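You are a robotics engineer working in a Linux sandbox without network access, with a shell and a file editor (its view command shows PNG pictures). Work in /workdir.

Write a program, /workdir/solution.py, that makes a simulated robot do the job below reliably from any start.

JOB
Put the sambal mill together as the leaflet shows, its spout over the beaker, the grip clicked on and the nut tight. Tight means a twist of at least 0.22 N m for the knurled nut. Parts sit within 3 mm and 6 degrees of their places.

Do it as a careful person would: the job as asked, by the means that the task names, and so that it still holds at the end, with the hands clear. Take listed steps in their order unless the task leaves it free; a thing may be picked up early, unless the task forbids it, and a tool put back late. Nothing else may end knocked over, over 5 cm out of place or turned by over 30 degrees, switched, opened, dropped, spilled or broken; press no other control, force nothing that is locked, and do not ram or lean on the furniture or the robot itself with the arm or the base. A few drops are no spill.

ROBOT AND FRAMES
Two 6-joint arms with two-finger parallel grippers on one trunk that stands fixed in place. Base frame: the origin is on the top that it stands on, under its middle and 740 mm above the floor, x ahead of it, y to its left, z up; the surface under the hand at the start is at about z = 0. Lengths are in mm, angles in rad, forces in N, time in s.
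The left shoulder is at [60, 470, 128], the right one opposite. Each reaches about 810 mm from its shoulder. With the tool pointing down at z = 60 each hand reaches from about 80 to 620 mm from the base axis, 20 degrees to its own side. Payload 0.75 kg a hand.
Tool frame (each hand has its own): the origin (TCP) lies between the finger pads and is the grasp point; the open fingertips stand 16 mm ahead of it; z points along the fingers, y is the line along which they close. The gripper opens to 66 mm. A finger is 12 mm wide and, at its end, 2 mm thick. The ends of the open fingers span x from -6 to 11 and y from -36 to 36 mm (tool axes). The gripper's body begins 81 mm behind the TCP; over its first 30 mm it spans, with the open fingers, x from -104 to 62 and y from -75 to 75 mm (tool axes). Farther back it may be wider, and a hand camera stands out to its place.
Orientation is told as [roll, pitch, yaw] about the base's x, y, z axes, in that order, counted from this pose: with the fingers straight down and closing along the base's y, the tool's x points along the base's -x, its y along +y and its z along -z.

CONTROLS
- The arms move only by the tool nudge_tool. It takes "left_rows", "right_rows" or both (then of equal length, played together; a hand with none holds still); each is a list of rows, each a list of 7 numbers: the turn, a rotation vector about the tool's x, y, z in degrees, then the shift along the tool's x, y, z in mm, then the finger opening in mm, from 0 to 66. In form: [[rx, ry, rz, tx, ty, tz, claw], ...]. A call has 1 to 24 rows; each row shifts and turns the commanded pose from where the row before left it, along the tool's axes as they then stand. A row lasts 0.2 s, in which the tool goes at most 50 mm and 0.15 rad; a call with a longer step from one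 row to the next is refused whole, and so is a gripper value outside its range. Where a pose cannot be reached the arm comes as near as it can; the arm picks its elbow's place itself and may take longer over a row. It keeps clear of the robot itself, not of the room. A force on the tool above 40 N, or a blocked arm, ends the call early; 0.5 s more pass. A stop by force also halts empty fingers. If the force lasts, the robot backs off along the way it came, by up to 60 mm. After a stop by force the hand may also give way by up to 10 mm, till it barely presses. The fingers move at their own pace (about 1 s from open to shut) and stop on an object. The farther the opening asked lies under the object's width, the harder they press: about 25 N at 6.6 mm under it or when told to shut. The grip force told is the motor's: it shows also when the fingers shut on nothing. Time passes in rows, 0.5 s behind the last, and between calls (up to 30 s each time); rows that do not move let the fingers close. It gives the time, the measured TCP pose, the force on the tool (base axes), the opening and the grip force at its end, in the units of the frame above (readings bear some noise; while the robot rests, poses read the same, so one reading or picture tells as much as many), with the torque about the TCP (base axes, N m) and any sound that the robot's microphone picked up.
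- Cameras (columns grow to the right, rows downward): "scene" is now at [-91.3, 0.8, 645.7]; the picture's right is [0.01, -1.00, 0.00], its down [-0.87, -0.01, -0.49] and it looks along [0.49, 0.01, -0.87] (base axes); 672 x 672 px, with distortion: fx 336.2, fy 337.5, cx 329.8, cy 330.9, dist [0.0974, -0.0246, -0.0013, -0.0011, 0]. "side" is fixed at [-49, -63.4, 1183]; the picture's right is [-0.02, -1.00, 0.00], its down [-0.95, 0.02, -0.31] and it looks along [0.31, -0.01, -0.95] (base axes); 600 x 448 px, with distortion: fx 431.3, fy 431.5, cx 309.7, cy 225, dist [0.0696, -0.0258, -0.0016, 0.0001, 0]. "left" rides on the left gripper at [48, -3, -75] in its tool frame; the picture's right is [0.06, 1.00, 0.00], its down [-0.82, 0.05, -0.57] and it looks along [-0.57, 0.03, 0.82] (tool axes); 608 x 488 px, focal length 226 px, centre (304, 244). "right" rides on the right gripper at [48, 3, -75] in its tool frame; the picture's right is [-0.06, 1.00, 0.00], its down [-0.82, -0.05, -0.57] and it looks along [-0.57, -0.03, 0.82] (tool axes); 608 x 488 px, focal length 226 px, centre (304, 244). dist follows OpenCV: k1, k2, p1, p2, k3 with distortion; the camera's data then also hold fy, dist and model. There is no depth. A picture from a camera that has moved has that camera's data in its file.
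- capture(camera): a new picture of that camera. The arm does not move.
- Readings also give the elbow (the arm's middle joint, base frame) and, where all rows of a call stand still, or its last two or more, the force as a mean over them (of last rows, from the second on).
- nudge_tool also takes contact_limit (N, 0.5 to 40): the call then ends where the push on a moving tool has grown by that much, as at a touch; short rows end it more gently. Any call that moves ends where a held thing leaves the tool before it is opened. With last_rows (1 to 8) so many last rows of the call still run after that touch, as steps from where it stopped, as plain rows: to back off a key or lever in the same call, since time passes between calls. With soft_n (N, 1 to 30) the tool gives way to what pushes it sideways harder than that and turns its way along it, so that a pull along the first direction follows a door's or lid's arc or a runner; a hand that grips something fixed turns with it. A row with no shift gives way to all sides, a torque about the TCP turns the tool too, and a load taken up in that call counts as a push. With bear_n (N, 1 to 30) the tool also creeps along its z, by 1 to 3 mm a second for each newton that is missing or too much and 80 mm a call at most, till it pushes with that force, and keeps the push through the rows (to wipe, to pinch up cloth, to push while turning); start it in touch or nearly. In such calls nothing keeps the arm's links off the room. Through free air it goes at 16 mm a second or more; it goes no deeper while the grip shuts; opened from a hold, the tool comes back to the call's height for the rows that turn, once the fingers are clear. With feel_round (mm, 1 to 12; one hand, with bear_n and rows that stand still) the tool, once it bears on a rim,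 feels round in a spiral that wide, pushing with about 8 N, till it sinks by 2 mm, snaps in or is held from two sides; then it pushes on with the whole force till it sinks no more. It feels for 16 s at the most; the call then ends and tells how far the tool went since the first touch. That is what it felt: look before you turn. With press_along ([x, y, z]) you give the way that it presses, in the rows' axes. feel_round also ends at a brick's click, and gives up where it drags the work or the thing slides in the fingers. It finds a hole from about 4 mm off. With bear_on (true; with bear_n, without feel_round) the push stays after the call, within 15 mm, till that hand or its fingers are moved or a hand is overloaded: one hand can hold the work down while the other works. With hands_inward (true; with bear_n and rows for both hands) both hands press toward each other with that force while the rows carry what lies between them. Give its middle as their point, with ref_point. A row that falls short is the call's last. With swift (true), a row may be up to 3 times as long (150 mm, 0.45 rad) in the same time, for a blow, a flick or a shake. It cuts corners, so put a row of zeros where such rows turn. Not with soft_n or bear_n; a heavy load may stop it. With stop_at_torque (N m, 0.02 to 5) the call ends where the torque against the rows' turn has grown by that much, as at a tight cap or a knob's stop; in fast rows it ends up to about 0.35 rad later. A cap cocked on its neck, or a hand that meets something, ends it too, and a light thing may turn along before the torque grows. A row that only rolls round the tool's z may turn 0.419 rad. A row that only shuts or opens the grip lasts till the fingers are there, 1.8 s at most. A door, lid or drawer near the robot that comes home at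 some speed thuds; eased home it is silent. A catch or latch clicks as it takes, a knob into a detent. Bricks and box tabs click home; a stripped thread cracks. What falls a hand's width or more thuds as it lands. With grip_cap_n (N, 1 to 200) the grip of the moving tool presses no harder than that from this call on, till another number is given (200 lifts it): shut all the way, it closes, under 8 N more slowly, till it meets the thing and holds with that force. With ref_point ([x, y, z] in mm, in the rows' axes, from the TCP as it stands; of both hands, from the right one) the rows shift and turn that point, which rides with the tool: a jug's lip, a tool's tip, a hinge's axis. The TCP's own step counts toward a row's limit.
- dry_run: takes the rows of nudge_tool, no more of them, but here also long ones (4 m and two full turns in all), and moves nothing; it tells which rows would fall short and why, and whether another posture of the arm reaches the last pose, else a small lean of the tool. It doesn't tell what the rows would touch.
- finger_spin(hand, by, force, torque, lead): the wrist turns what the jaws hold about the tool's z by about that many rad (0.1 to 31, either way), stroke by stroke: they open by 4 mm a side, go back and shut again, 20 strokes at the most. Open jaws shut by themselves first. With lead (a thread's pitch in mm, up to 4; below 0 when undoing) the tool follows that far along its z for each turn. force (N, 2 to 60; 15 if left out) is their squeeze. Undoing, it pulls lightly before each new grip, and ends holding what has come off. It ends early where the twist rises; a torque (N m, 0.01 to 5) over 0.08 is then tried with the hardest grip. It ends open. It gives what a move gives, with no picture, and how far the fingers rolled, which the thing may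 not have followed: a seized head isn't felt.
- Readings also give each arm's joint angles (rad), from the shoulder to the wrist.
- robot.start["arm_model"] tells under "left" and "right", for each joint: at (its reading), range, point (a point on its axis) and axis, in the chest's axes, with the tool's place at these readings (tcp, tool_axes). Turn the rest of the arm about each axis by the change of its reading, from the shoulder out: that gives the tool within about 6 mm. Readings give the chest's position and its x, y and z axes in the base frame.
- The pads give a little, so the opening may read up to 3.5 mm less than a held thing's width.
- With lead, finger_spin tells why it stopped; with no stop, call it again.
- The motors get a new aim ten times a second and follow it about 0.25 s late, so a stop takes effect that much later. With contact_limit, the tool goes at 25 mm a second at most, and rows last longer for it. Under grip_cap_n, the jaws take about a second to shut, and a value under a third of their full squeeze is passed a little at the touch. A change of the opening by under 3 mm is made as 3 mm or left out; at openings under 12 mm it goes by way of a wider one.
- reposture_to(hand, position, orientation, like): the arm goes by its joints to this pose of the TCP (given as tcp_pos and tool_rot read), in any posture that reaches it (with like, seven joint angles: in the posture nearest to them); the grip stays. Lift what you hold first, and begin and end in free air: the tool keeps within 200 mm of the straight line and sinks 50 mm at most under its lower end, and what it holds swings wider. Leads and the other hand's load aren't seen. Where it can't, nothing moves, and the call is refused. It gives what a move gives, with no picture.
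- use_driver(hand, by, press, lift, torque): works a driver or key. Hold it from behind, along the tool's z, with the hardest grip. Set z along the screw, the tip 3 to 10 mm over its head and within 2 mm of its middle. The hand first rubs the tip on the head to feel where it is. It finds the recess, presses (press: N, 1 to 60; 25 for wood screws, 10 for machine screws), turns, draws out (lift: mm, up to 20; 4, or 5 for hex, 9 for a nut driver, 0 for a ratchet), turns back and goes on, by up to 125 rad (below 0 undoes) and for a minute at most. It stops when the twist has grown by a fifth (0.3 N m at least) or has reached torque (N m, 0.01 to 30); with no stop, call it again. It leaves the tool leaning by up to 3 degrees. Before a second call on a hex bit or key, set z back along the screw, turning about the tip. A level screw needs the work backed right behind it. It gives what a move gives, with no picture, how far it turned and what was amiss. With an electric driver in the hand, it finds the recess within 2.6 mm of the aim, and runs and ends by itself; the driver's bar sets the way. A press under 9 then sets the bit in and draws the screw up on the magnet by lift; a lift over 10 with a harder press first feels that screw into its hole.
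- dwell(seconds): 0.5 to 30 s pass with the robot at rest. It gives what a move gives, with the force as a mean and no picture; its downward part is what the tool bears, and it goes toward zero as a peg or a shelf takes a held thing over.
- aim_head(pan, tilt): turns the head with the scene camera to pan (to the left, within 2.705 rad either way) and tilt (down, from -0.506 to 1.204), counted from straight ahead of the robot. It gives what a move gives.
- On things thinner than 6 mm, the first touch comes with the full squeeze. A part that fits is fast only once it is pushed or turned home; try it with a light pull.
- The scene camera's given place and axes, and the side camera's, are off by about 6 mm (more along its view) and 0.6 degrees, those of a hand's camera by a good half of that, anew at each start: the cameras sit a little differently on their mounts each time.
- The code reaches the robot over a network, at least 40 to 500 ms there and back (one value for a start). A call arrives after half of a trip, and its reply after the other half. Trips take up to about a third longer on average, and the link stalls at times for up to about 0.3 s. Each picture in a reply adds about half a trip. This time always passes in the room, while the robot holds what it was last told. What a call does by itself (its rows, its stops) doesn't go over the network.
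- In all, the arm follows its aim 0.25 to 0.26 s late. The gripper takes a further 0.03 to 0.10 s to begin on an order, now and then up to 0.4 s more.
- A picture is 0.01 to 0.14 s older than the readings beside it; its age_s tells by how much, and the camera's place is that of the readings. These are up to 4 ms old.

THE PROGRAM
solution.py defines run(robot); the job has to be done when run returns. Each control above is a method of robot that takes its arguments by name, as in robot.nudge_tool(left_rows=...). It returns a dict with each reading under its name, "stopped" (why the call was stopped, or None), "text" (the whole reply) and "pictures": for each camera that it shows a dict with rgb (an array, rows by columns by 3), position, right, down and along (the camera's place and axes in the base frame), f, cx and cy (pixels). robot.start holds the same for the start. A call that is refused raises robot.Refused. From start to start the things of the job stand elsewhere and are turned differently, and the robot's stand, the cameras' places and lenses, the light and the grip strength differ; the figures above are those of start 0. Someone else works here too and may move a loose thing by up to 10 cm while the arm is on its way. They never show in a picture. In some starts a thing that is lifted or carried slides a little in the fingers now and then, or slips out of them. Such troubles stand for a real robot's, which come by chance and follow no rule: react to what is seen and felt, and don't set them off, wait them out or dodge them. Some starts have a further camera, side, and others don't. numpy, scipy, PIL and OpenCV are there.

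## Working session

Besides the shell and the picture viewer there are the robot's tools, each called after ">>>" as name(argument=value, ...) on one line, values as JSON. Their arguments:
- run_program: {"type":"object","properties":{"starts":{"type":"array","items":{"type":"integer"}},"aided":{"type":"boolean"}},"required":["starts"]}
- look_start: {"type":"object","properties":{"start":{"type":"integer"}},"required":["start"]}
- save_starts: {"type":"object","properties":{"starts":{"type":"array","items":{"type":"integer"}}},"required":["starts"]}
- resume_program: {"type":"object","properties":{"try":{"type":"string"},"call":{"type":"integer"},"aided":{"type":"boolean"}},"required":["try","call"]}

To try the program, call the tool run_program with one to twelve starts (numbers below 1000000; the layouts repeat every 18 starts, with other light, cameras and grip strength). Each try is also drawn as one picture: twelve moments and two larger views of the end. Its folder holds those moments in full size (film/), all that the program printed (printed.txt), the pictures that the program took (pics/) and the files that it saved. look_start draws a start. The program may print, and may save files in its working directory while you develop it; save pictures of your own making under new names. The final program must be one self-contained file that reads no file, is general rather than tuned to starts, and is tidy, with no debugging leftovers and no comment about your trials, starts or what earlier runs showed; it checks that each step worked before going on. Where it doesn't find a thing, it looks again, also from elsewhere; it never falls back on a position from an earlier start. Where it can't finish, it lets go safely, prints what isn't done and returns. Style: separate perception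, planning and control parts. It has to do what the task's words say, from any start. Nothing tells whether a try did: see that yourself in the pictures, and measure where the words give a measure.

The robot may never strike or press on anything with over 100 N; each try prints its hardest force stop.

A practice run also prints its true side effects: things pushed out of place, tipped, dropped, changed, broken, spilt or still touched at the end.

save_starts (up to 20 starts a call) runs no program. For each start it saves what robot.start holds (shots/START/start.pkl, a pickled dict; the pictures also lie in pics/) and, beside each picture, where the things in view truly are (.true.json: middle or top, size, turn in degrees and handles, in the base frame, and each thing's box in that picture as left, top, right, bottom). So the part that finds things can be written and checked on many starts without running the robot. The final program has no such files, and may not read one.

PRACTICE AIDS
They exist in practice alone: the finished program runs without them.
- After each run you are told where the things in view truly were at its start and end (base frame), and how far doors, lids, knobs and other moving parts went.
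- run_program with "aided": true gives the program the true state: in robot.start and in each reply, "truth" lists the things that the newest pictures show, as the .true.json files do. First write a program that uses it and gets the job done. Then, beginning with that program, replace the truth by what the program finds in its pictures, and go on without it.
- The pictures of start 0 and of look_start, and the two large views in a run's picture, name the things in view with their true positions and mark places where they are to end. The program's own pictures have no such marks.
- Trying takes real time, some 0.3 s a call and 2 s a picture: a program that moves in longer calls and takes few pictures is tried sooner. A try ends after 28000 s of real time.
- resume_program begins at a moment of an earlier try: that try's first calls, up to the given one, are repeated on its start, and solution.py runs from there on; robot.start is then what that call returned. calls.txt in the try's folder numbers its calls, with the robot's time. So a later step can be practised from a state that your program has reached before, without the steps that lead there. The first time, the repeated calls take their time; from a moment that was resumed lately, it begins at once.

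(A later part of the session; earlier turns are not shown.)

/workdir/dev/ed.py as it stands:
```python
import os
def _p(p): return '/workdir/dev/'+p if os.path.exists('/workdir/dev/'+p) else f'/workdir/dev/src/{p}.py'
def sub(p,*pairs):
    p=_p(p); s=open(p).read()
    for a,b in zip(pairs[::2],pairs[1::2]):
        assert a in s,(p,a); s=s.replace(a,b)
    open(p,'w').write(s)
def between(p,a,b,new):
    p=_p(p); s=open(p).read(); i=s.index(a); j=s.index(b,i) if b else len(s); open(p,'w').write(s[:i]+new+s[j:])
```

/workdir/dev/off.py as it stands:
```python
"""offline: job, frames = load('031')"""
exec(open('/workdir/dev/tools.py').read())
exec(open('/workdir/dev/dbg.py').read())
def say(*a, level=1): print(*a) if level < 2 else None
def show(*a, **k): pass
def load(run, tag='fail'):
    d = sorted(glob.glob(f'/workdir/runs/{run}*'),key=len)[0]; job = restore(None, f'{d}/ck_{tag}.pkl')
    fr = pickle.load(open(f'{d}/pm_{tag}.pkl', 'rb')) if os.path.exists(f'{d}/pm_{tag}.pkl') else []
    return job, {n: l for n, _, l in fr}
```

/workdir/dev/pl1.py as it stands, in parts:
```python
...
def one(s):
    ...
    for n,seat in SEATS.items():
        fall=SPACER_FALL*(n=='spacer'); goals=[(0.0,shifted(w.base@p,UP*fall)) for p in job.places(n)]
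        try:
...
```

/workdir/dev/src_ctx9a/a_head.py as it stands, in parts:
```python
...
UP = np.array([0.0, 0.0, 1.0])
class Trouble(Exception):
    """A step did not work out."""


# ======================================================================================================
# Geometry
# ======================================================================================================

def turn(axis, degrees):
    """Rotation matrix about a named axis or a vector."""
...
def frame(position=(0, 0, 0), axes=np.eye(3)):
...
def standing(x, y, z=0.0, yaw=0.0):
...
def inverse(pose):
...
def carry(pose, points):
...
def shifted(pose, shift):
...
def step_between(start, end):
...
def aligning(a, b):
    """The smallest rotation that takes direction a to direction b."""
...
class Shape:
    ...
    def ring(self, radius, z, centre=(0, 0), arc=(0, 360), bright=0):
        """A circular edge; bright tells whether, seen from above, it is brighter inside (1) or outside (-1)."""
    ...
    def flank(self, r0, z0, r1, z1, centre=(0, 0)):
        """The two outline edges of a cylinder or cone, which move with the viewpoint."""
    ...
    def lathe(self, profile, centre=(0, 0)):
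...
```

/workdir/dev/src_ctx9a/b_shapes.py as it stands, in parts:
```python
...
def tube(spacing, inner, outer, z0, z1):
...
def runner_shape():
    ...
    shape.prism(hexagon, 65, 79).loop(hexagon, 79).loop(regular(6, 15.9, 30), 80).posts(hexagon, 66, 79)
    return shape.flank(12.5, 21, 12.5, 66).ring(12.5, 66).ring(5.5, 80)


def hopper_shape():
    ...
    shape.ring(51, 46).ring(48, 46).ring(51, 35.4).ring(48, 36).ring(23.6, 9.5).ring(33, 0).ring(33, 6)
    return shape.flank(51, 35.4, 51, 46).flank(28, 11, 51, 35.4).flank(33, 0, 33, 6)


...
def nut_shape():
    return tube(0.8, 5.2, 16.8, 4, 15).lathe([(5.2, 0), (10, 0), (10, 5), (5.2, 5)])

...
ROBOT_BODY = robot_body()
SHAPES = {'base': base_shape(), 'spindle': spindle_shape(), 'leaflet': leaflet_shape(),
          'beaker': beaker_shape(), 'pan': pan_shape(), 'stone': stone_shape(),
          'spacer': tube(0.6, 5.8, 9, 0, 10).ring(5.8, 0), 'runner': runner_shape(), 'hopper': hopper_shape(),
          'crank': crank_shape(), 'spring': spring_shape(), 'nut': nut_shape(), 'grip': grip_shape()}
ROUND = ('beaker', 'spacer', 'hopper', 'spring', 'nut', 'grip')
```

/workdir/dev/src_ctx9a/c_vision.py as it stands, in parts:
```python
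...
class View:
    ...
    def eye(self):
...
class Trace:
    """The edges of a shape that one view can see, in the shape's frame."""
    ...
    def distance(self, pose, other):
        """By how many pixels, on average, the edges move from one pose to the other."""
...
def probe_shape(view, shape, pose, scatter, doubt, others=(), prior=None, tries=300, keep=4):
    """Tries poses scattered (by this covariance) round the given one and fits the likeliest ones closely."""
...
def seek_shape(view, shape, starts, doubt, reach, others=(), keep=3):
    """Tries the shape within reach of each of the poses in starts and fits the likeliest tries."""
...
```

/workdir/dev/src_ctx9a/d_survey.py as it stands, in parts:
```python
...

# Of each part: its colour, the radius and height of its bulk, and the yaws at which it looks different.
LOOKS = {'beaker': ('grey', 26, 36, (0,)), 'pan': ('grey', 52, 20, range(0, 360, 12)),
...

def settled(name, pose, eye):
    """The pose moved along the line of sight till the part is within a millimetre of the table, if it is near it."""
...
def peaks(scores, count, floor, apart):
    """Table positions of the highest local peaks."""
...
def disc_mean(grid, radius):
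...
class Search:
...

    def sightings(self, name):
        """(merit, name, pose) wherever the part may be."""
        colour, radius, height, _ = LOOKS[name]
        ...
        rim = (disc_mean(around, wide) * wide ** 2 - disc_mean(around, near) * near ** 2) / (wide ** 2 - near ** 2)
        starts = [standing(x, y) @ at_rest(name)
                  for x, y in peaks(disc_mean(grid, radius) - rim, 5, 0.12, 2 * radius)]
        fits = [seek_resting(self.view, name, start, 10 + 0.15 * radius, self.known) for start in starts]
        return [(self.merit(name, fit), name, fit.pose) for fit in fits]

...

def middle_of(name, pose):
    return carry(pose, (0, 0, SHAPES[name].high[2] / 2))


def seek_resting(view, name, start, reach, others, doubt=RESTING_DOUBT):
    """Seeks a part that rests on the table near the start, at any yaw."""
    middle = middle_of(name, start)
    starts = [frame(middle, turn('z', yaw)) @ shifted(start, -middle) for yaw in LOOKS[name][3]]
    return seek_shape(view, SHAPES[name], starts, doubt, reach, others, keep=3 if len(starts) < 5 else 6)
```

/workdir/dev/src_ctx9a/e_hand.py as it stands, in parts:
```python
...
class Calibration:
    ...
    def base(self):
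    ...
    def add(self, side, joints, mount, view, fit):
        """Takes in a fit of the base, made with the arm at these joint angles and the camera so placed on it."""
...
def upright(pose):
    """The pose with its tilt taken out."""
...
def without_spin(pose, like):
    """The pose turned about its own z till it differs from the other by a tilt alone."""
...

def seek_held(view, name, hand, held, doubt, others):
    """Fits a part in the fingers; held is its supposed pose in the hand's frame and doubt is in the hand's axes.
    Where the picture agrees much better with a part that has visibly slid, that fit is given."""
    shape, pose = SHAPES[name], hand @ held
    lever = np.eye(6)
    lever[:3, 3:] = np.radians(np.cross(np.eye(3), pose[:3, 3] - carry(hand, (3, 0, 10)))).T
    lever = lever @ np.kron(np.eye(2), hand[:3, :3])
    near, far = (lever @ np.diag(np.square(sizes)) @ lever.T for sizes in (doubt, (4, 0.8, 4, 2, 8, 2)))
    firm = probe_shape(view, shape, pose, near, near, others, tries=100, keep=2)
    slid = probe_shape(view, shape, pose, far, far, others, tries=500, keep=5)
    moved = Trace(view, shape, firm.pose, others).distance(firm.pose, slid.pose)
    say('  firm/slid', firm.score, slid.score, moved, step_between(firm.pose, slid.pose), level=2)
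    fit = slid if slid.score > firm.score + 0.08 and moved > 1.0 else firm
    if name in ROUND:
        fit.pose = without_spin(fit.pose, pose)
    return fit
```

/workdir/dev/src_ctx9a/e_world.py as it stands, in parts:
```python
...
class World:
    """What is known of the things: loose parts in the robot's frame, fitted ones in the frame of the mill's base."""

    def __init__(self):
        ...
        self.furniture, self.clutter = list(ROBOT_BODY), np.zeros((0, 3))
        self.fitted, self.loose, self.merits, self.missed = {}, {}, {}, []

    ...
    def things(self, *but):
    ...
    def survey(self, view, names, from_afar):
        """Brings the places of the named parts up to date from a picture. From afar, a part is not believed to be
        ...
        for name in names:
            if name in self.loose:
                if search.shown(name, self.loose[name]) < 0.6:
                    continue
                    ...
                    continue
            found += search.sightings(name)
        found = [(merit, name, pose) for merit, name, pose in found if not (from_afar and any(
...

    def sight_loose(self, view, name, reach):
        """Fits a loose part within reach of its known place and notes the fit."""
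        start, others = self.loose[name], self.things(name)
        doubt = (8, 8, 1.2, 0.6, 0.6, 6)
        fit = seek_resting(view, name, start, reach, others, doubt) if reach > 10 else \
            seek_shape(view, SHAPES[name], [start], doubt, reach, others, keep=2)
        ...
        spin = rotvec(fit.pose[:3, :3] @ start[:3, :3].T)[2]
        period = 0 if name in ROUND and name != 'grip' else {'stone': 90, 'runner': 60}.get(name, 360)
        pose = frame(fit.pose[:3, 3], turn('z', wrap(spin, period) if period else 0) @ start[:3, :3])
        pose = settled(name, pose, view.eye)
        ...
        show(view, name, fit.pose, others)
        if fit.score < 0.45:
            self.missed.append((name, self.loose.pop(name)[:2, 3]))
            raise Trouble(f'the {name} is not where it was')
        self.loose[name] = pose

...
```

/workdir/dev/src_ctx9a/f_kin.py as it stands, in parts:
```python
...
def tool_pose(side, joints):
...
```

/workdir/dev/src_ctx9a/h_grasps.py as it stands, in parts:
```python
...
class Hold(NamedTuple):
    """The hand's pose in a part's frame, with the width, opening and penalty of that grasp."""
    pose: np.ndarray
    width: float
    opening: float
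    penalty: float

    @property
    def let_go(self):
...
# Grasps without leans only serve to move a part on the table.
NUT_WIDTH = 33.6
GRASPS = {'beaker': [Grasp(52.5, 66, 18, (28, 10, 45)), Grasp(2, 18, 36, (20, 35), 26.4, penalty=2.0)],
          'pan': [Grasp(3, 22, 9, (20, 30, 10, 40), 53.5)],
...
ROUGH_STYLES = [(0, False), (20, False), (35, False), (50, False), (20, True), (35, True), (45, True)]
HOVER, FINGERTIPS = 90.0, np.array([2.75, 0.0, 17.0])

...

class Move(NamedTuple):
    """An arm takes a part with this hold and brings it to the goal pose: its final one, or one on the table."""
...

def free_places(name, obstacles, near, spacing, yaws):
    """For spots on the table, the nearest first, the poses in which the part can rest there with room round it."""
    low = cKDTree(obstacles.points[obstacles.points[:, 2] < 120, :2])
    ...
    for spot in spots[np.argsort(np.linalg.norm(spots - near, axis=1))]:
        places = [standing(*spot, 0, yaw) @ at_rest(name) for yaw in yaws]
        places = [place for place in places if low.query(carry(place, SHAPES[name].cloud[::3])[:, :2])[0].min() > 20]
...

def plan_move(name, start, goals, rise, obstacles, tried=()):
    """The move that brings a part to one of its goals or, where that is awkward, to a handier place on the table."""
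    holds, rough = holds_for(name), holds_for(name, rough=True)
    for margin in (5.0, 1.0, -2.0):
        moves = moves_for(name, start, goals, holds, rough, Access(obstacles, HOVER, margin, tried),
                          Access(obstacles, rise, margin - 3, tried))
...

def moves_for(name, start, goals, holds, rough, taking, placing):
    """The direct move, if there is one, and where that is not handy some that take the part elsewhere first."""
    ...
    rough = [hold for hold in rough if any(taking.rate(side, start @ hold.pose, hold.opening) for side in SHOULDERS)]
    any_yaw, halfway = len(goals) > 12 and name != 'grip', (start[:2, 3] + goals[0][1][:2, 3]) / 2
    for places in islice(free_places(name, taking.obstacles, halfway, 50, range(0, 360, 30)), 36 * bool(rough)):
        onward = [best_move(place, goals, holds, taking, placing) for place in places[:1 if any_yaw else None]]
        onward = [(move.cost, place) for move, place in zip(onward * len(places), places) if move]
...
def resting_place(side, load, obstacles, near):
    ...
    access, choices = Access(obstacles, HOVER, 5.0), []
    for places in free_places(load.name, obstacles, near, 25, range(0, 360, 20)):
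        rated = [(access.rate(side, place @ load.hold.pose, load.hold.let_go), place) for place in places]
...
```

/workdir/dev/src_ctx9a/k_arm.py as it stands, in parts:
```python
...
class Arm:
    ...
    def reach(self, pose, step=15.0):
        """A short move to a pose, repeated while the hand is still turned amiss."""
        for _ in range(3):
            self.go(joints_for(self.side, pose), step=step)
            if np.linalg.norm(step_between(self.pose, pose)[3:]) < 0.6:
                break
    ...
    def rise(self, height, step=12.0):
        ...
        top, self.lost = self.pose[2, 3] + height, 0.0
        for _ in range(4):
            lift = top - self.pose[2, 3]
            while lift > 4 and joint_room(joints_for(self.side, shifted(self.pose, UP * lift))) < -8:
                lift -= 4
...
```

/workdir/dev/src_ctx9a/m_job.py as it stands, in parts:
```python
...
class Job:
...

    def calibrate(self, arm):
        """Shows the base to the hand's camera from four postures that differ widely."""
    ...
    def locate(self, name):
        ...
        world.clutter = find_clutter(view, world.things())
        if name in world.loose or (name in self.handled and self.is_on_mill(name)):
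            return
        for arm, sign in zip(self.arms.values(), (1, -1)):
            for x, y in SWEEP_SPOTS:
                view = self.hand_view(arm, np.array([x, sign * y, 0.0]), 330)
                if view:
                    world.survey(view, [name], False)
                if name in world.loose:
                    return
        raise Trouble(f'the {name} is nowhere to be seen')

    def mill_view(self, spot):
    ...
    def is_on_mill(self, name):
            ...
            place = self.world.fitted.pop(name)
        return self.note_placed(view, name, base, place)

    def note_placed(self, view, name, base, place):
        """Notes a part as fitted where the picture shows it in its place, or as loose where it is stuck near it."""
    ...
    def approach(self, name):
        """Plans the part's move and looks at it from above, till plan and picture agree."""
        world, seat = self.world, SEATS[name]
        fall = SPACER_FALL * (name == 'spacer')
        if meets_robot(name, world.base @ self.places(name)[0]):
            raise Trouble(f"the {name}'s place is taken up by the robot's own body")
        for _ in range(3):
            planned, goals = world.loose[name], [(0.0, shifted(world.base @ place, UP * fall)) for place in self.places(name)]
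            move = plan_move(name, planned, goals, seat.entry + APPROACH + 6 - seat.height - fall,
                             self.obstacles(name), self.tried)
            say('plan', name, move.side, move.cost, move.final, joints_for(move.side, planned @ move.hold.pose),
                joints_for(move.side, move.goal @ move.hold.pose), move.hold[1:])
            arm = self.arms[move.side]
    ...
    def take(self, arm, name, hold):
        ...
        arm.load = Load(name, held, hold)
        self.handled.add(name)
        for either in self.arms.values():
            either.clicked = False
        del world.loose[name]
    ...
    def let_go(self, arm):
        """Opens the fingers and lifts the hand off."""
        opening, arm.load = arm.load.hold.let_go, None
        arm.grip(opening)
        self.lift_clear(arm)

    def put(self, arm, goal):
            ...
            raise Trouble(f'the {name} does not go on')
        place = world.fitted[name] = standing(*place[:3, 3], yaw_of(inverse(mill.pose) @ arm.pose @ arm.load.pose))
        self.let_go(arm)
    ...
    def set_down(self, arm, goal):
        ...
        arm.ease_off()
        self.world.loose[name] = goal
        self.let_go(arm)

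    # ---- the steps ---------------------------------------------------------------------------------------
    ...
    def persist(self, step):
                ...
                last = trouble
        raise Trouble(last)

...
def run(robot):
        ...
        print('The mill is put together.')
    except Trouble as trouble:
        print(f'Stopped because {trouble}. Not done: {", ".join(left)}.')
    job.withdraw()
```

View /workdir/v/a.png

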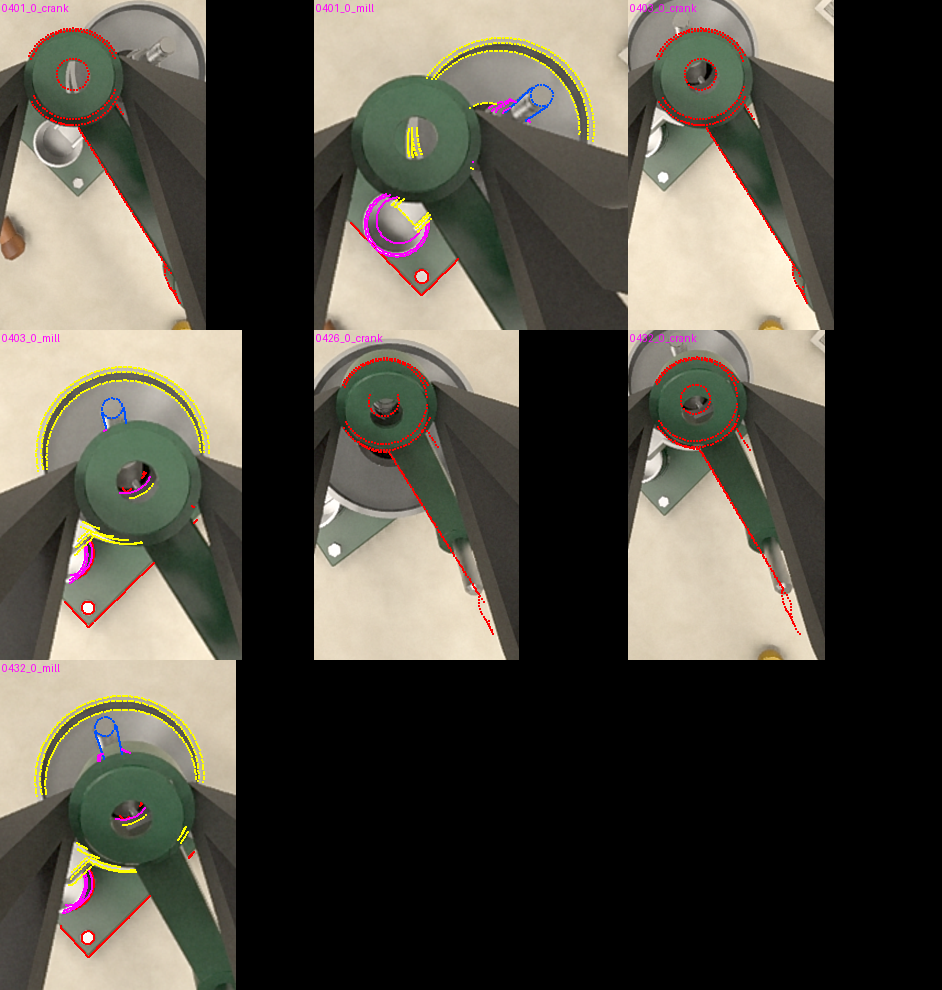

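```bash
cd /workdir/dev
python - <<'E'
from ed import *
# ---- shapes
sub('b_shapes',
"""    return shape.flank(12.5, 21, 12.5, 66).ring(12.5, 66).ring(5.5, 80)""",
"""    return shape.flank(12.5, 21, 12.5, 66).ring(12.5, 66).ring(5.5, 80)""",
"""    return shape.flank(51, 35.4, 51, 46).flank(28, 11, 51, 35.4).flank(33, 0, 33, 6)""",
"""    return shape.ring(30, 0).flank(51, 35.4, 51, 46).flank(28, 11, 51, 35.4).flank(33, 0, 33, 6)""",
"""    return tube(0.8, 5.2, 16.8, 4, 15).lathe([(5.2, 0), (10, 0), (10, 5), (5.2, 5)])""",
"""    shape = tube(0.8, 5.2, 16.8, 4, 15).lathe([(5.2, 0), (10, 0), (10, 5), (5.2, 5)])
    return shape.ring(10, 0).ring(5.2, 0).flank(10, 0, 10, 4)""",
"""ROUND = ('beaker', 'spacer', 'hopper', 'spring', 'nut', 'grip')
""",
'''ROUND = ('beaker', 'spacer', 'hopper', 'spring', 'nut', 'grip')
NUT_WIDTH = 33.6


class Fall(NamedTuple):
    """A way in which a part may lie after a fall: tipped by that much about an axis. It can be held at the centre,
    between pads this far apart; tipped back to the end and let go, it settles nearer to upright."""
    axis: str
    tilt: float
    end: float
    centre: tuple
    width: float


FALLS = {'beaker': [Fall('y', 86, 16, (0, 0, 24), 53.2)], 'stone': [Fall('y', 90, 20, (0, 0, 11), 58)],
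         'spacer': [Fall('y', 90, 20, (0, 0, 5.5), 18)], 'runner': [Fall('y', 109, 24, (0, 0, 38), 25)],
         'hopper': [Fall('y', 63, 15, (0, 49.5, 41), 3), Fall('y', 180, 92, (0, 28.3, 5), 9.4)],
         'crank': [Fall('x', 90, 52, (36, 0, 5.1), 10.2), Fall('x', -90, -52, (36, 0, 5.1), 10.2)],
         'spring': [Fall('y', 90, 15, (0, 0, 9), 17)],
         'nut': [Fall('y', 90, 20, (0, 0, 9.5), NUT_WIDTH), Fall('y', 180, 90, (0, 0, 7.5), NUT_WIDTH)]}


def middle_of(name, pose):
    return carry(pose, (0, 0, SHAPES[name].high[2] / 2))


def tipped(name, axis, tilt):
    """The pose of a part that is tipped about this axis and touches the table, with its middle over the origin."""
    pose = frame(axes=turn(axis, tilt))
    return shifted(pose, -np.r_[middle_of(name, pose)[:2], carry(pose, SHAPES[name].cloud)[:, 2].min()])


def at_rest(name, fall=None):
    """A part's pose on the table, as it is laid out or after a fall, before it is shifted and turned."""
    if fall:
        return tipped(name, fall.axis, fall.tilt)
    return frame((0, 0, 14.0), turn('y', -84)) @ frame((0, 0, -24)) if name == 'grip' else np.eye(4)


def fall_of(name, pose):
    """The fall after which a part lies like this, or None."""
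    return max([None, *FALLS.get(name, ())], key=lambda fall: at_rest(name, fall)[2, :3] @ pose[2, :3])


def symmetry(name, pose):
    """The turn about the upright after which a part so placed looks the same; 0 where any turn will do."""
    return {'pan': 360, 'crank': 360, 'stone': 90, 'runner': 60}.get(name, 0) if abs(pose[2, 2]) > 0.9 else 360
''')
# ---- survey
between('d_survey','# Of each part: its colour','def settled','''# Of each part: its colour, the radius and height of its bulk, and the turn by which it looks a little different.
LOOKS = {'beaker': ('grey', 26, 36, 15), 'pan': ('grey', 52, 20, 12), 'stone': ('dark', 28, 14, 15),
         'spacer': ('brass', 9, 6, 20), 'runner': ('dark', 29, 18, 15), 'hopper': ('grey', 48, 36, 15),
         'crank': ('green', 16, 9, 8), 'spring': ('grey', 10, 9, 20), 'nut': ('brass', 16, 9, 15),
         'grip': ('wood', 16, 14, 15)}
RESTING_DOUBT, CLOSE_DOUBT = (6, 6, 2, 0.6, 0.6, 6), (8, 8, 1.2, 0.6, 0.6, 6)


''')
sub('d_survey',
'''    def sightings(self, name):
        """(merit, name, pose) wherever the part may be."""''',
'''    def sightings(self, name, falls=()):
        """(merit, name, pose) wherever the part may be, as it is laid out or after one of these falls."""''',
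'''        starts = [standing(x, y) @ at_rest(name)
                  for x, y in peaks(disc_mean(grid, radius) - rim, 5, 0.12, 2 * radius)]
        fits = [seek_resting(self.view, name, start, 10 + 0.15 * radius, self.known) for start in starts]
''',
'''        fits = [seek_resting(self.view, name, standing(x, y) @ at_rest(name, fall),
                             10 + (0.7 if fall else 0.15) * radius, self.known)
                for x, y in peaks(disc_mean(grid, radius) - rim, 5, 0.12, 2 * radius) for fall in (None, *falls)]
''',
'''def middle_of(name, pose):
    return carry(pose, (0, 0, SHAPES[name].high[2] / 2))


''','',
'''    middle = middle_of(name, start)
    starts = [frame(middle, turn('z', yaw)) @ shifted(start, -middle) for yaw in LOOKS[name][3]]
''',
'''    middle, yaws = middle_of(name, start), range(0, symmetry(name, start) or 1, LOOKS[name][3])
    starts = [frame(middle, turn('z', yaw)) @ shifted(start, -middle) for yaw in yaws]
''')
sub('e_world',
"self.fitted, self.loose, self.merits, self.missed = {}, {}, {}, []",
"self.fitted, self.loose, self.merits, self.missed, self.astray = {}, {}, {}, [], set()",
'''    """What is known of the things: loose parts in the robot's frame, fitted ones in the frame of the mill's base."""''',
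'''    """What is known of the things: loose parts in the robot's frame, fitted ones in the frame of the mill's base.
    Parts that have gone astray may have fallen over."""''',
'''            if name in self.loose:
                if search.shown''','''            if name in self.loose and name not in self.astray:
                if search.shown''',
"found += search.sightings(name)","found += search.sightings(name, FALLS.get(name, ()) if name in self.astray else ())",
'''        start, others = self.loose[name], self.things(name)
        doubt = (8, 8, 1.2, 0.6, 0.6, 6)
''','''        start, others, doubt = self.loose[name], self.things(name), CLOSE_DOUBT
''',
'''        period = 0 if name in ROUND and name != 'grip' else {'stone': 90, 'runner': 60}.get(name, 360)
''','''        period = symmetry(name, start)
''',
'''            self.missed.append((name, self.loose.pop(name)[:2, 3]))
''','''            self.missed.append((name, self.loose.pop(name)[:2, 3]))
            self.astray.add(name)
''',
'''    def sight_loose(self, view''','''    def sight_fall(self, view, name):
        """Tells from a close picture which way up a part lies that had gone astray."""
        spot, others = standing(*middle_of(name, self.loose[name])[:2]), self.things(name)
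        fits = [seek_resting(view, name, spot @ at_rest(name, fall), 25 + 0.5 * LOOKS[name][1], others, CLOSE_DOUBT)
                for fall in (None, *FALLS.get(name, ()))]
        say('FALL', name, [fit.score for fit in fits], [fit.evidence for fit in fits])
        self.loose[name] = max(fits, key=lambda fit: fit.evidence).pose
        self.sight_loose(view, name, 5)
        self.astray.discard(name)

    def sight_loose(self, view''')
sub('h_grasps',"NUT_WIDTH = 33.6\n","")
E
cat > fa1.py <<'E'
from tp import *
def say(*a,level=1): pass
def show(*a,**k): pass
import tools
for run,name,d,t in cases():
    v=viewof(d); c=np.array(t['centre']); dist=np.linalg.norm(v.eye-c)
    spot=standing(*(c[:2]+(5,-6))); t0=time.time()
    fits=[seek_resting(v,name,spot@at_rest(name,f),25+0.5*LOOKS[name][1],ROBOT_BODY,CLOSE_DOUBT) for f in (None,*FALLS.get(name,()))]
    print(run[-7:],name,t['tilt'],'z%d'%c[2],'d%d'%dist,' '.join('%.2f/%d'%(f.score,f.evidence) for f in fits),'%.1fs'%(time.time()-t0))
E
python fa1.py | awk '{k=$1" "$2; if(k!=p){printf "\n%s %s %s %s:",$1,$2,$3,$4}; p=k; $1=$2=$3=$4=""; $NF=""; printf " |%s",$0}' | tr -s ' ' | cut -c1-250
```

```text
_start0 spring 90 z9: | d350 0.24/-8 0.46/10 | d375 0.28/-1 0.47/9 | d380 0.35/5 0.73/20 
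_start0 spacer 180 z5: | d361 0.81/53 0.00/0 | d364 0.82/50 0.00/0 
_start0 runner 109 z22: | d335 0.34/20 0.65/128 | d365 0.34/16 0.66/102 | d335 0.35/29 0.70/145 | d365 0.36/24 0.72/119 
_start1 spring 180 z9: | d365 0.65/37 0.42/9 | d371 0.44/14 0.69/19 | d341 0.60/44 0.69/25 | d359 0.53/26 0.52/18 
_start1 spacer 90 z19: | d341 0.85/67 0.74/37 | d364 0.75/41 0.71/30 | d332 0.82/62 0.80/43 | d360 0.82/47 0.81/35 
_start1 runner 109 z22: | d331 0.27/-14 0.38/27 | d363 0.39/36 0.52/61 
_start1 crank 90 z14: | d339 0.41/54 0.67/154 0.51/87 | d352 0.45/60 0.66/120 0.55/82 
_start1 beaker 86 z26: | d331 0.28/-9 0.55/82 | d364 0.46/54 0.50/56 
_start1 nut 180 z8: | d365 0.93/82 0.55/27 0.90/102 | d375 0.93/80 0.58/31 0.83/87 | d375 0.93/80 0.60/32 0.87/94 
_start2 beaker 86 z26: | d331 0.26/-16 0.46/62 | d360 0.35/17 0.77/127 | d353 0.28/-5 0.56/62 
_start2 nut 180 z8: | d346 0.90/105 0.57/38 0.77/106 | d380 0.93/83 0.60/44 0.80/87 | d359 0.93/83 0.53/25 0.86/96 | d371 0.92/79 0.58/31 0.79/83 
_start2 hopper 180 z23: | d328 0.36/65 0.41/80 0.67/345 | d362 0.51/164 0.57/210 0.70/274 
_start3 runner 80 z37: | d320 0.23/-35 0.26/-12 | d337 0.27/-11 0.25/-15 
_start5 spring 90 z9: | d362 0.38/8 0.60/23 | d359 0.36/6 0.61/25 | d340 0.31/0 0.67/36 | d372 0.35/5 0.59/24 
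_start5 nut 180 z8: | d364 0.92/81 0.54/26 0.84/91 | d377 0.92/78 0.59/31 0.81/83 | d343 0.88/105 0.55/37 0.79/113 | d375 0.88/79 0.58/43 0.82/91 
_start5 hopper 170 z31: | d322 0.35/54 0.38/78 0.58/259 | d339 0.40/80 0.43/104 0.55/181 
_start6 crank 90 z14: | d351 0.66/132 0.71/130 0.81/155 | d368 0.75/165 0.72/133 0.85/165 | d338 0.40/52 0.52/88 0.71/180 | d354 0.44/56 0.59/91 0.70/131 
_start6 nut 180 z8: | d358 0.98/90 0.53/26 0.89/100 | d370 0.92/81 0.68/43 0.86/94 | d345 0.90/107 0.56/38 0.79/114 | d359 0.89/83 0.56/31 0.78/87 
_start7 spring 90 z9: | d341 0.42/18 0.65/40 | d377 0.39/10 0.73/37 | d348 0.23/-7 0.62/26 | d349 0.21/-10 0.60/26 
_start7 spacer 180 z5: | d353 0.95/78 0.68/32 | d366 0.95/61 0.69/26 | d367 0.86/50 0.69/25 
_start7 beaker 86 z26: | d343 0.44/46 0.69/93 | d344 0.44/47 0.70/99 | d348 0.34/14 0.68/63 
_start7 nut 90 z17: | d345 0.49/26 0.75/52 0.44/23 | d361 0.51/26 0.76/50 0.41/18 | d326 0.42/21 0.71/66 0.38/19 | d359 0.57/36 0.72/59 0.52/38 
_start7 hopper 180 z23: | d321 0.21/-101 0.20/-101 0.55/239 | d354 0.34/29 0.41/89 0.63/229 
_start8 spacer 180 z5: | d353 0.95/80 0.65/29 | d368 0.93/60 0.68/25 | d363 0.97/60 0.60/21 | d374 0.96/58 0.72/26 
_start8 beaker 86 z26: | d331 0.30/0 0.69/129 | d360 0.46/55 0.85/147 
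_start8 hopper 180 z23: | d329 0.32/24 0.56/166 0.72/394 | d344 0.37/60 0.55/139 0.72/309 
```

```bash
cd /workdir/dev; cat > fa2.py <<'E'
from tp import *
ims=[];seen=set()
for run,name,d,t in cases():
    if name not in ('runner','beaker','crank','hopper') or (run,name) in seen: continue
    seen.add((run,name)); v=viewof(d); c=np.array(t['centre']); spot=standing(*(c[:2]+(5,-6)))
    fits=[seek_resting(v,name,spot@at_rest(name,f),25+0.5*LOOKS[name][1],ROBOT_BODY,CLOSE_DOUBT) for f in (None,*FALLS.get(name,()))]
    f=max(fits,key=lambda f:f.evidence); ims.append(overlay(v,[(SHAPES[name],f.pose)],size=250,pad=14,text=f"{run[-6:]} {name} {t['tilt']} {f.score:.2f}"))
tile(ims,'/workdir/v/a.png',5)
E
python fa2.py
```

```text
(no output)
```

View /workdir/v/a.png

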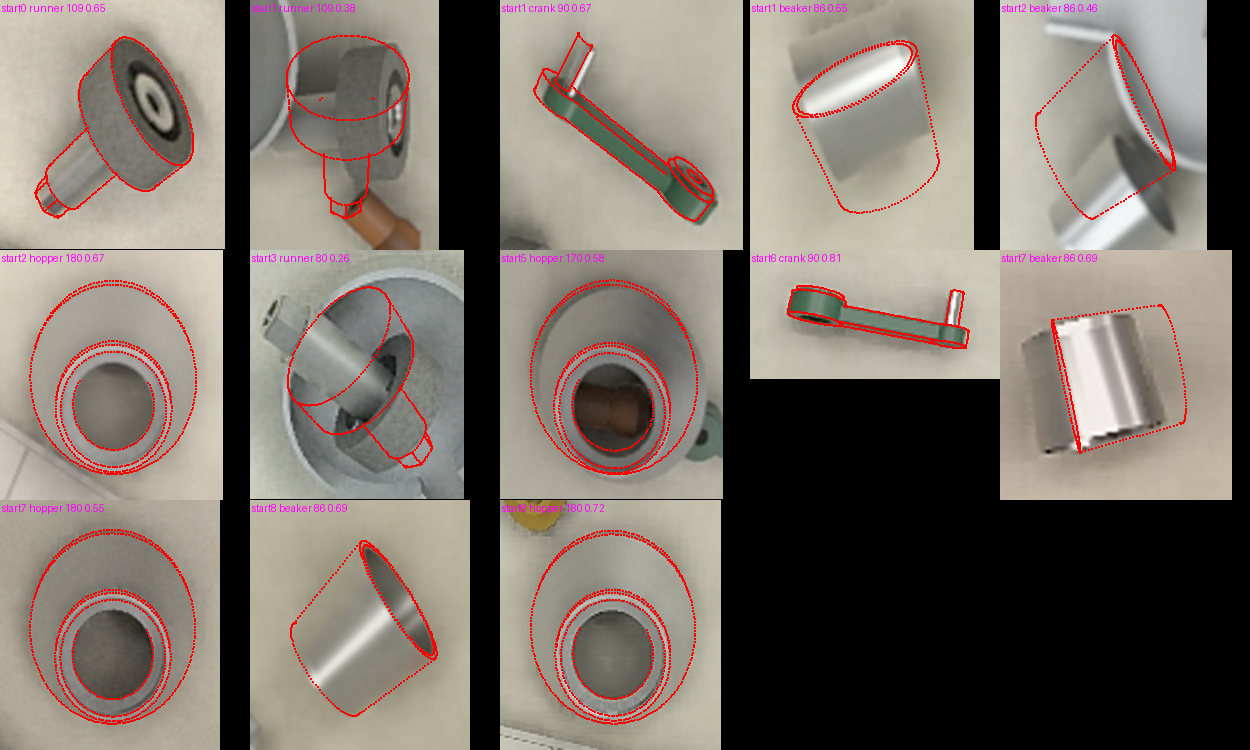

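```bash
cd /workdir/dev; cat > fa3.py <<'E'
from tp import *
ims=[]
for run,name,d,t in cases():
    if name not in ('runner','beaker') or t['tilt']==80: continue
    v=viewof(d); c=np.array(t['centre']); r=at_rest(name,FALLS[name][0]); out=[]
    for reach,step,keep,off in ((6,6,10,(0,0)),(38,15,6,(5,-6)),(38,8,20,(5,-6)),(20,8,20,(5,-6))):
        t0=time.time(); starts=[standing(*(c[:2]+off),0,y)@r for y in range(0,360,step)]
        f=seek_shape(v,SHAPES[name],starts,CLOSE_DOUBT,reach,ROBOT_BODY,keep)
        out.append('%.2f/%d e%.0f y%.0f %.1fs'%(f.score,f.evidence,np.linalg.norm((middle_of(name,f.pose)-c)[:2]),np.degrees(np.arctan2(f.pose[1,2],f.pose[0,2])),time.time()-t0))
        if reach==6: ims.append(overlay(v,[(SHAPES[name],f.pose)],size=200,pad=14,text=f"{run[-6:]} {name} {f.score:.2f}"))
    print(run[-6:],name,' | '.join(out))
tile(ims,'/workdir/v/a.png',6)
E
python fa3.py
```

```text
start0 runner 0.65/128 e5 y177 0.7s | 0.65/128 e5 y177 0.7s | 0.65/128 e5 y177 1.6s | 0.65/128 e5 y177 0.9s
start0 runner 0.66/102 e5 y178 0.6s | 0.66/102 e4 y178 0.6s | 0.66/102 e4 y178 1.4s | 0.66/102 e4 y178 0.9s
start0 runner 0.70/145 e5 y178 0.6s | 0.70/145 e5 y178 0.7s | 0.70/145 e5 y178 1.5s | 0.70/145 e5 y178 0.9s
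start0 runner 0.72/119 e5 y178 0.6s | 0.72/119 e5 y178 0.6s | 0.72/120 e5 y178 1.2s | 0.72/120 e5 y178 0.8s
start1 runner 0.48/66 e10 y-22 0.5s | 0.38/27 e25 y58 0.7s | 0.48/66 e10 y-22 1.6s | 0.48/66 e10 y-22 0.9s
start1 runner 0.52/62 e10 y-21 0.6s | 0.52/61 e10 y-22 0.7s | 0.52/61 e10 y-22 1.4s | 0.52/61 e10 y-22 0.9s
start1 beaker 0.59/66 e4 y-125 0.3s | 0.55/82 e13 y145 0.5s | 0.57/88 e14 y147 1.1s | 0.57/88 e14 y147 0.6s
start1 beaker 0.65/72 e5 y-126 0.3s | 0.50/56 e3 y149 0.4s | 0.65/72 e5 y-126 0.9s | 0.65/72 e5 y-126 0.5s
start2 beaker 0.60/100 e7 y53 0.3s | 0.46/62 e27 y47 0.5s | 0.60/99 e7 y53 1.0s | 0.60/99 e7 y53 0.5s
start2 beaker 0.77/126 e7 y53 0.3s | 0.77/127 e7 y54 0.4s | 0.77/126 e7 y53 0.9s | 0.77/126 e7 y53 0.5s
start2 beaker 0.50/48 e10 y136 0.3s | 0.56/62 e17 y142 0.5s | 0.56/61 e22 y-49 1.0s | 0.56/62 e21 y-48 0.5s
start7 beaker 0.68/92 e6 y17 0.3s | 0.69/93 e11 y-76 0.5s | 0.69/94 e11 y-76 1.0s | 0.69/94 e11 y-76 0.5s
start7 beaker 0.71/100 e6 y16 0.3s | 0.70/99 e6 y16 0.4s | 0.71/100 e6 y16 1.0s | 0.71/100 e6 y16 0.5s
start7 beaker 0.58/68 e3 y-161 0.3s | 0.68/63 e6 y17 0.5s | 0.58/68 e10 y-161 1.0s | 0.58/68 e10 y-161 0.5s
start8 beaker 0.69/129 e6 y95 0.3s | 0.69/129 e6 y95 0.5s | 0.69/129 e6 y95 1.1s | 0.69/129 e6 y95 0.5s
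start8 beaker 0.85/148 e7 y94 0.3s | 0.85/147 e7 y94 0.5s | 0.85/148 e7 y95 1.0s | 0.85/148 e7 y95 0.5s
```

View /workdir/v/a.png

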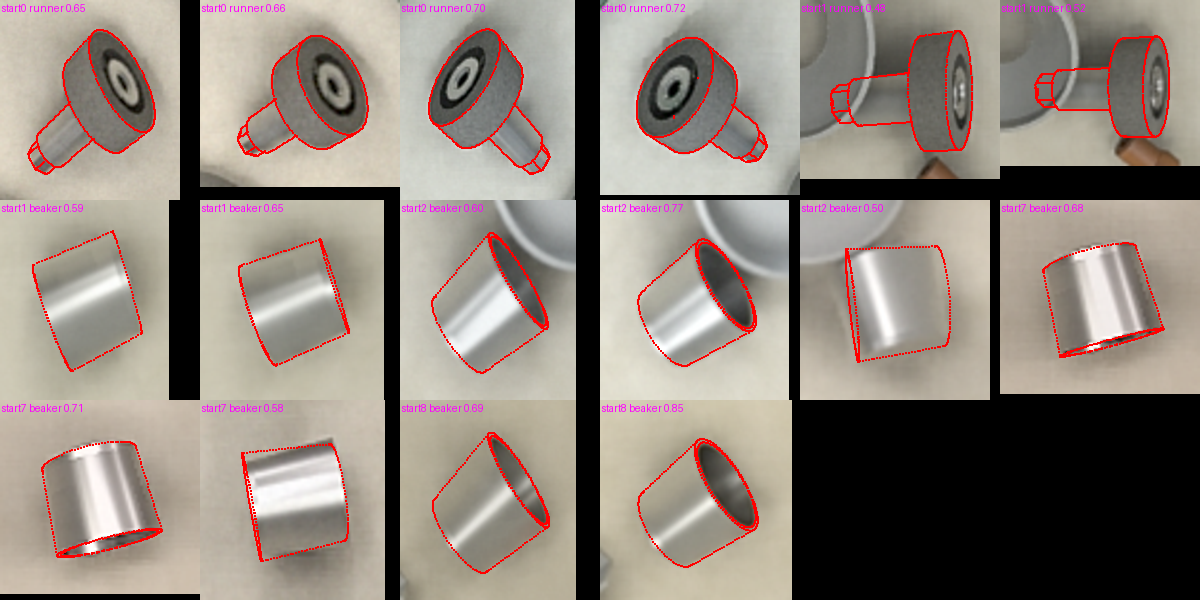

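```bash
cd /workdir/dev; python - <<'E'
from ed import *
between('d_survey',"LOOKS = {","RESTING_DOUBT",'''LOOKS = {'beaker': ('grey', 26, 36, 8), 'pan': ('grey', 52, 20, 12), 'stone': ('dark', 28, 14, 15),
         'spacer': ('brass', 9, 6, 15), 'runner': ('dark', 29, 18, 10), 'hopper': ('grey', 48, 36, 10),
         'crank': ('green', 16, 9, 8), 'spring': ('grey', 10, 9, 15), 'nut': ('brass', 16, 9, 12),
         'grip': ('wood', 16, 14, 15)}
''')
sub('d_survey',"keep=3 if len(starts) < 5 else 6)","keep=3 if len(starts) < 5 else max(6, len(starts) // 3))")
between('e_world',"    def sight_fall(","    def sight_loose(",'''    def sight_fall(self, views, name):
        """Tells from close pictures which way up a part lies that had gone astray; it takes no more of them than
        it needs."""
        spot, others, seen, guesses = standing(*middle_of(name, self.loose[name])[:2]), self.things(name), [], []
        for view in views:
            fits = [seek_resting(view, name, spot @ at_rest(name, fall), 28, others, CLOSE_DOUBT)
                    for fall in (None, *FALLS.get(name, ()))]
            say('FALL', name, [fit.score for fit in fits], [fit.evidence for fit in fits])
            for fit in fits: show(view, name, fit.pose, others)  # DEV
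            seen.append(view)
            guesses += [fit.pose for fit in fits]
            if fits[0].score > 0.7 and fits[0].evidence >= 1.3 * max([fit.evidence for fit in fits[1:]], default=0):
                break
        if seen:
            weighed = [[seek_shape(view, SHAPES[name], [guess], CLOSE_DOUBT, 8, others, 2) for view in seen]
                       for guess in guesses]
            say('WEIGHED', [sum(fit.evidence for fit in fits) for fits in weighed])
            pose = max(weighed, key=lambda fits: sum(fit.evidence for fit in fits))[-1].pose
            self.loose[name] = frame(pose[:3, 3], aligning(pose[:3, :3] @ at_rest(name, fall_of(name, pose))[2, :3], UP)
                                     @ pose[:3, :3])
        self.astray.discard(name)

''')
sub('e_world',"        if fit.score < 0.45:\n            self.missed","        if fit.score < (0.35 if fall_of(name, start) else 0.45):\n            self.missed")
# ---- held parts that swing
between('e_hand',"def seek_held(",None,'''def seek_held(view, name, hand, held, doubt, others):
    """Fits a part in the fingers; held is its supposed pose in the hand's frame and doubt is in the hand's axes.
    Where the picture agrees much better with a part that has visibly slid or swung, that fit is given."""
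    shape, pose, pads = SHAPES[name], hand @ held, hand @ frame((3, 0, 10))
    lever = np.eye(6)
    lever[:3, 3:] = np.radians(np.cross(np.eye(3), pose[:3, 3] - pads[:3, 3])).T
    lever = lever @ np.kron(np.eye(2), hand[:3, :3])
    near, far = (lever @ np.diag(np.square(sizes)) @ lever.T for sizes in (doubt, (4, 0.8, 4, 2, 8, 2)))
    firm = probe_shape(view, shape, pose, near, near, others, tries=100, keep=2)
    swings = (0, -20, 20, -40, 40) if name == 'crank' and firm.score < 0.66 else (0,)
    starts = [pads @ frame(axes=turn('y', swing)) @ inverse(pads) @ pose for swing in swings]
    slid = max((probe_shape(view, shape, start, far, far, others, tries=500, keep=5) for start in starts),
               key=lambda fit: fit.score)
    moved = Trace(view, shape, firm.pose, others).distance(firm.pose, slid.pose)
    say('  firm/slid', firm.score, slid.score, moved, step_between(firm.pose, slid.pose), level=2)
    fit = slid if slid.score > firm.score + 0.08 and moved > 1.0 else firm
    if name in ROUND:
        fit.pose = without_spin(fit.pose, pose)
    return fit
''')
# ---- planning
sub('h_grasps',
'''    """The hand's pose in a part's frame, with the width, opening and penalty of that grasp."""
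    pose: np.ndarray
    width: float
    opening: float
    penalty: float
''','''    """The hand's pose in a part's frame, with the width, opening and penalty of that grasp and, if it is one for a
    part that has fallen over, that fall."""
    pose: np.ndarray
    width: float
    opening: float
    penalty: float
    fall: Fall = None
''',
'''class Move(NamedTuple):''','''def holds_after(name, fall, rough=False):
    """The holds with which a fallen part can be tipped back or, if rough, moved on the table as it lies."""
    rest, swing = at_rest(name, fall), (fall.tilt - fall.end) / 2
    leans = (0, -20, 20) if rough or fall.axis == 'x' else (swing, swing - 7, swing + 7)
    return [Hold(inverse(rest) @ frame(carry(rest, fall.centre), hand_axes(180, lean, camera_up)) @ inverse(PADS),
                 fall.width, min(fall.width + 20, 66), 0.3 * rank + 0.7 * (lean > 20 and not camera_up), fall)
            for (rank, lean), camera_up in product(enumerate(leans), (True, False))]


class Move(NamedTuple):''',
"HOVER, FINGERTIPS = 90.0, np.array([2.75, 0.0, 17.0])","HOVER, FINGERTIPS, PADS = 90.0, np.array([2.75, 0.0, 17.0]), frame((2.75, 0, 12))",
'''def free_places(name, obstacles, near, spacing, yaws):
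    """For spots on the table, the nearest first, the poses in which the part can rest there with room round it."""''',
'''def free_places(name, rest, obstacles, near, spacing, yaws):
    """For spots on the table, the nearest first, the poses in which the part can rest so there with room round it."""''',
"places = [standing(*spot, 0, yaw) @ at_rest(name) for yaw in yaws]","places = [standing(*spot, 0, yaw) @ rest for yaw in yaws]",
'''def plan_move(name, start, goals, rise, obstacles, tried=()):
    """The move that brings a part to one of its goals or, where that is awkward, to a handier place on the table."""
    holds, rough = holds_for(name), holds_for(name, rough=True)
''','''def plan_move(name, start, goals, rise, obstacles, tried=()):
    """The move that brings a part to one of its goals or, where that is awkward, to a handier place on the table."""
    fall = fall_of(name, start)
    holds, rough = (holds_after(name, fall, rough) if fall else holds_for(name, rough) for rough in (False, True))
''',
'''def moves_for(name''','''def plan_righting(name, start, obstacles, tried=()):
    """The move that tips a fallen part back at a free place, or first lays it where that is easier."""
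    fall, access = fall_of(name, start), Access(obstacles, HOVER, 2.0)
    places = sum(free_places(name, tipped(name, fall.axis, fall.end), obstacles, start[:2, 3], 75, range(0, 360, 30)), [])
    goals = []
    for side, hold in product(SHOULDERS, holds_after(name, fall)):
        rated = [(access.rate(side, place @ hold.pose, hold.let_go), place) for place in places]
        rated = [(rating[0] + np.linalg.norm(place[:2, 3] - start[:2, 3]) / 400, place) for rating, place in rated if rating]
        goals += [(0.0, min(rated, key=lambda entry: entry[0])[1])] if rated else []
    if not goals:
        raise Trouble(f'there is no place to set the {name} upright')
    return plan_move(name, start, goals, HOVER, obstacles, tried)._replace(final=False)


def moves_for(name''',
'''    any_yaw, halfway = len(goals) > 12 and name != 'grip', (start[:2, 3] + goals[0][1][:2, 3]) / 2
    for places in islice(free_places(name, taking.obstacles, halfway, 50, range(0, 360, 30)), 36 * bool(rough)):
''','''    any_yaw, halfway = len(goals) > 12 and start[2, 2] > 0.9, (start[:2, 3] + goals[0][1][:2, 3]) / 2
    spots = free_places(name, at_rest(name, fall_of(name, start)), taking.obstacles, halfway, 50, range(0, 360, 30))
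    for places in islice(spots, 36 * bool(rough)):
''',
"free_places(load.name, obstacles, near, 25, range(0, 360, 20))","free_places(load.name, at_rest(load.name, load.hold.fall), obstacles, near, 25, range(0, 360, 20))")
# ---- job
sub('m_job',
'''    def calibrate(self, arm):''','''    def close_views(self, target):
        """Up to three close pictures of a spot on the table by the handier arm, from sides that lie far apart."""
        options = {arm: viewpoints(arm.side, target, arm.mount, self.obstacles(), 190, 80) for arm in self.arms.values()}
        arm = max(options, key=lambda arm: len(options[arm]))
        poses = [tool_pose(arm.side, joints) for joints in options[arm]]
        eyes = np.array([carry(pose, arm.mount[:3, 3]) for pose in poses]).reshape(-1, 3)
        apart, arm.claw = eyes[:, 2] - eyes[:, 2].min(initial=0) + 1000, 66.0
        for _ in poses[:3]:
            choice = int(np.argmax(apart))
            self.travel(arm, poses[choice])
            yield arm.look()
            apart = np.minimum(apart, np.linalg.norm(eyes - eyes[choice], axis=1))

    def calibrate(self, arm):''',
'''        if name in world.loose or (name in self.handled and self.is_on_mill(name)):
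            return
        for arm, sign in zip(self.arms.values(), (1, -1)):
            for x, y in SWEEP_SPOTS:
                view = self.hand_view(arm, np.array([x, sign * y, 0.0]), 330)
                if view:
                    world.survey(view, [name], False)
                if name in world.loose:
                    return
        raise Trouble(f'the {name} is nowhere to be seen')
''','''        if name not in world.loose:
            world.astray.add(name)
            if name in self.handled and self.is_on_mill(name):
                world.astray.discard(name)
        for (arm, sign), (x, y) in product(zip(self.arms.values(), (1, -1)), SWEEP_SPOTS):
            if name in world.astray and name not in world.loose:
                view = self.hand_view(arm, np.array([x, sign * y, 0.0]), 330)
                if view:
                    world.survey(view, [name], False)
        if name in world.astray:
            if name not in world.loose:
                raise Trouble(f'the {name} is nowhere to be seen')
            world.sight_fall(self.close_views(middle_of(name, world.loose[name])), name)
''',
'''        world, seat = self.world, SEATS[name]
        fall = SPACER_FALL * (name == 'spacer')
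        if meets_robot(name, world.base @ self.places(name)[0]):
            raise Trouble(f"the {name}'s place is taken up by the robot's own body")
        for _ in range(3):
            planned, goals = world.loose[name], [(0.0, shifted(world.base @ place, UP * fall)) for place in self.places(name)]
            move = plan_move(name, planned, goals, seat.entry + APPROACH + 6 - seat.height - fall,
                             self.obstacles(name), self.tried)
''','''        world, seat, drop = self.world, SEATS[name], SPACER_DROP * (name == 'spacer')
        goals = [(0.0, shifted(world.base @ place, UP * drop)) for place in self.places(name)]
        if meets_robot(name, goals[0][1]):
            raise Hopeless(f"the {name}'s place is taken up by the robot's own body")
        for _ in range(3):
            planned, obstacles = world.loose[name], self.obstacles(name)
            move = plan_righting(name, planned, obstacles, self.tried) if fall_of(name, planned) else \\
                plan_move(name, planned, goals, seat.entry + APPROACH + 6 - seat.height - drop, obstacles, self.tried)
''',
"SPACER_FALL","SPACER_DROP",
"move.hold[1:])","move.hold[1:4], move.hold.fall)",
'''        self.handled.add(name)
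''','''        self.handled.add(name)
        world.astray.add(name)
''',
'''        """Opens the fingers and lifts the hand off."""
        opening, arm.load = arm.load.hold.let_go, None
        arm.grip(opening)
''','''        """Opens the fingers and lifts the hand off; from a part that was tipped back they are drawn out first."""
        hold, arm.load = arm.load.hold, None
        arm.grip(hold.let_go)
        if hold.fall:
            arm.glide(-25 * arm.pose[:3, 2], 5.0)
''',
'''        self.world.loose[name] = goal
        self.let_go(arm)
''','''        if not hold.fall:
            self.world.loose[name] = goal
            self.world.astray.discard(name)
        self.let_go(arm)
''',
'''        place = world.fitted[name] = standing(''','''        world.astray.discard(name)
        place = world.fitted[name] = standing(''',
'''        self.note_placed(view, name, base, place)

    def set_down''','''        if not self.note_placed(view, name, base, place):
            world.astray.add(name)

    def set_down''',
'''        for _ in range(3):
            if name not in self.world.fitted:
                if name in TURNS_WITH''','''        for _ in range(4):
            if name not in self.world.fitted:
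                if name in TURNS_WITH''')
sub('a_head','''    """A step did not work out."""
''','''    """A step did not work out."""


class Hopeless(Exception):
    """A step can't be taken, however often it is tried."""
''')
sub('m_job',"        raise Trouble(last)","        raise Hopeless(last)","""    except Trouble as trouble:
        print(f'Stopped because {trouble}.""","""    except Hopeless as trouble:
        print(f'Stopped because {trouble}.""")
E
cat pl1.py | cut -c1-240; grep -n "LYING" src/*.py
```

```text
exec(open('/workdir/dev/off.py').read())
from multiprocessing import Pool
def say(*a,**k): pass
def one(s):
    L=pickle.load(open(f'/workdir/dev/lay{s}.pkl','rb')); out=''; t0=time.time(); job=Job.__new__(Job); w=job.world=World()
    w.calibration=Calibration(standing(*L['base'][:2,3],0,yaw_of(L['base']))); w.fitted={'base':np.eye(4),'spindle':np.eye(4)}
    if L.get('leaflet') is not None: w.furniture.append((SHAPES['leaflet'],L['leaflet']))
    w.loose={k:v for k,v in L.items() if v is not None and k in SEATS}
    for n,seat in SEATS.items():
        fall=SPACER_FALL*(n=='spacer'); goals=[(0.0,shifted(w.base@p,UP*fall)) for p in job.places(n)]
        try:
            if n not in w.loose: raise Trouble('?')
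            for k in range(2):
                m=plan_move(n,w.loose[n],goals,seat.entry+APPROACH+6-seat.height-fall,job.obstacles(n)); w.loose[n]=m.goal
                out+=f' {n[:3]}:{m.side[0]}{m.cost:.0f}'+('' if m.final else '>')
                if m.final: break
            w.fitted[n]=inverse(w.base)@shifted(m.goal,-UP*fall)
        except Trouble as e: out+=f' {n[:3]}:'+('?' if str(e)=='?' else 'FAIL'); w.fitted[n]=job.places(n)[0]
        w.loose.pop(n,None)
    try: side,p=plan_press(carry(w.base@w.fitted['grip'],UP*48),job.obstacles()); out+=f' press:{side[0]}{angle_between(p[:3,2],-UP):.0f}'
    except Trouble: out+=' press:FAIL'
    print(s,'%.0fs'%(time.time()-t0),out,flush=True)
if __name__=='__main__': Pool(2).map(one,list(map(int,sys.argv[1:])) or range(18),1)
```

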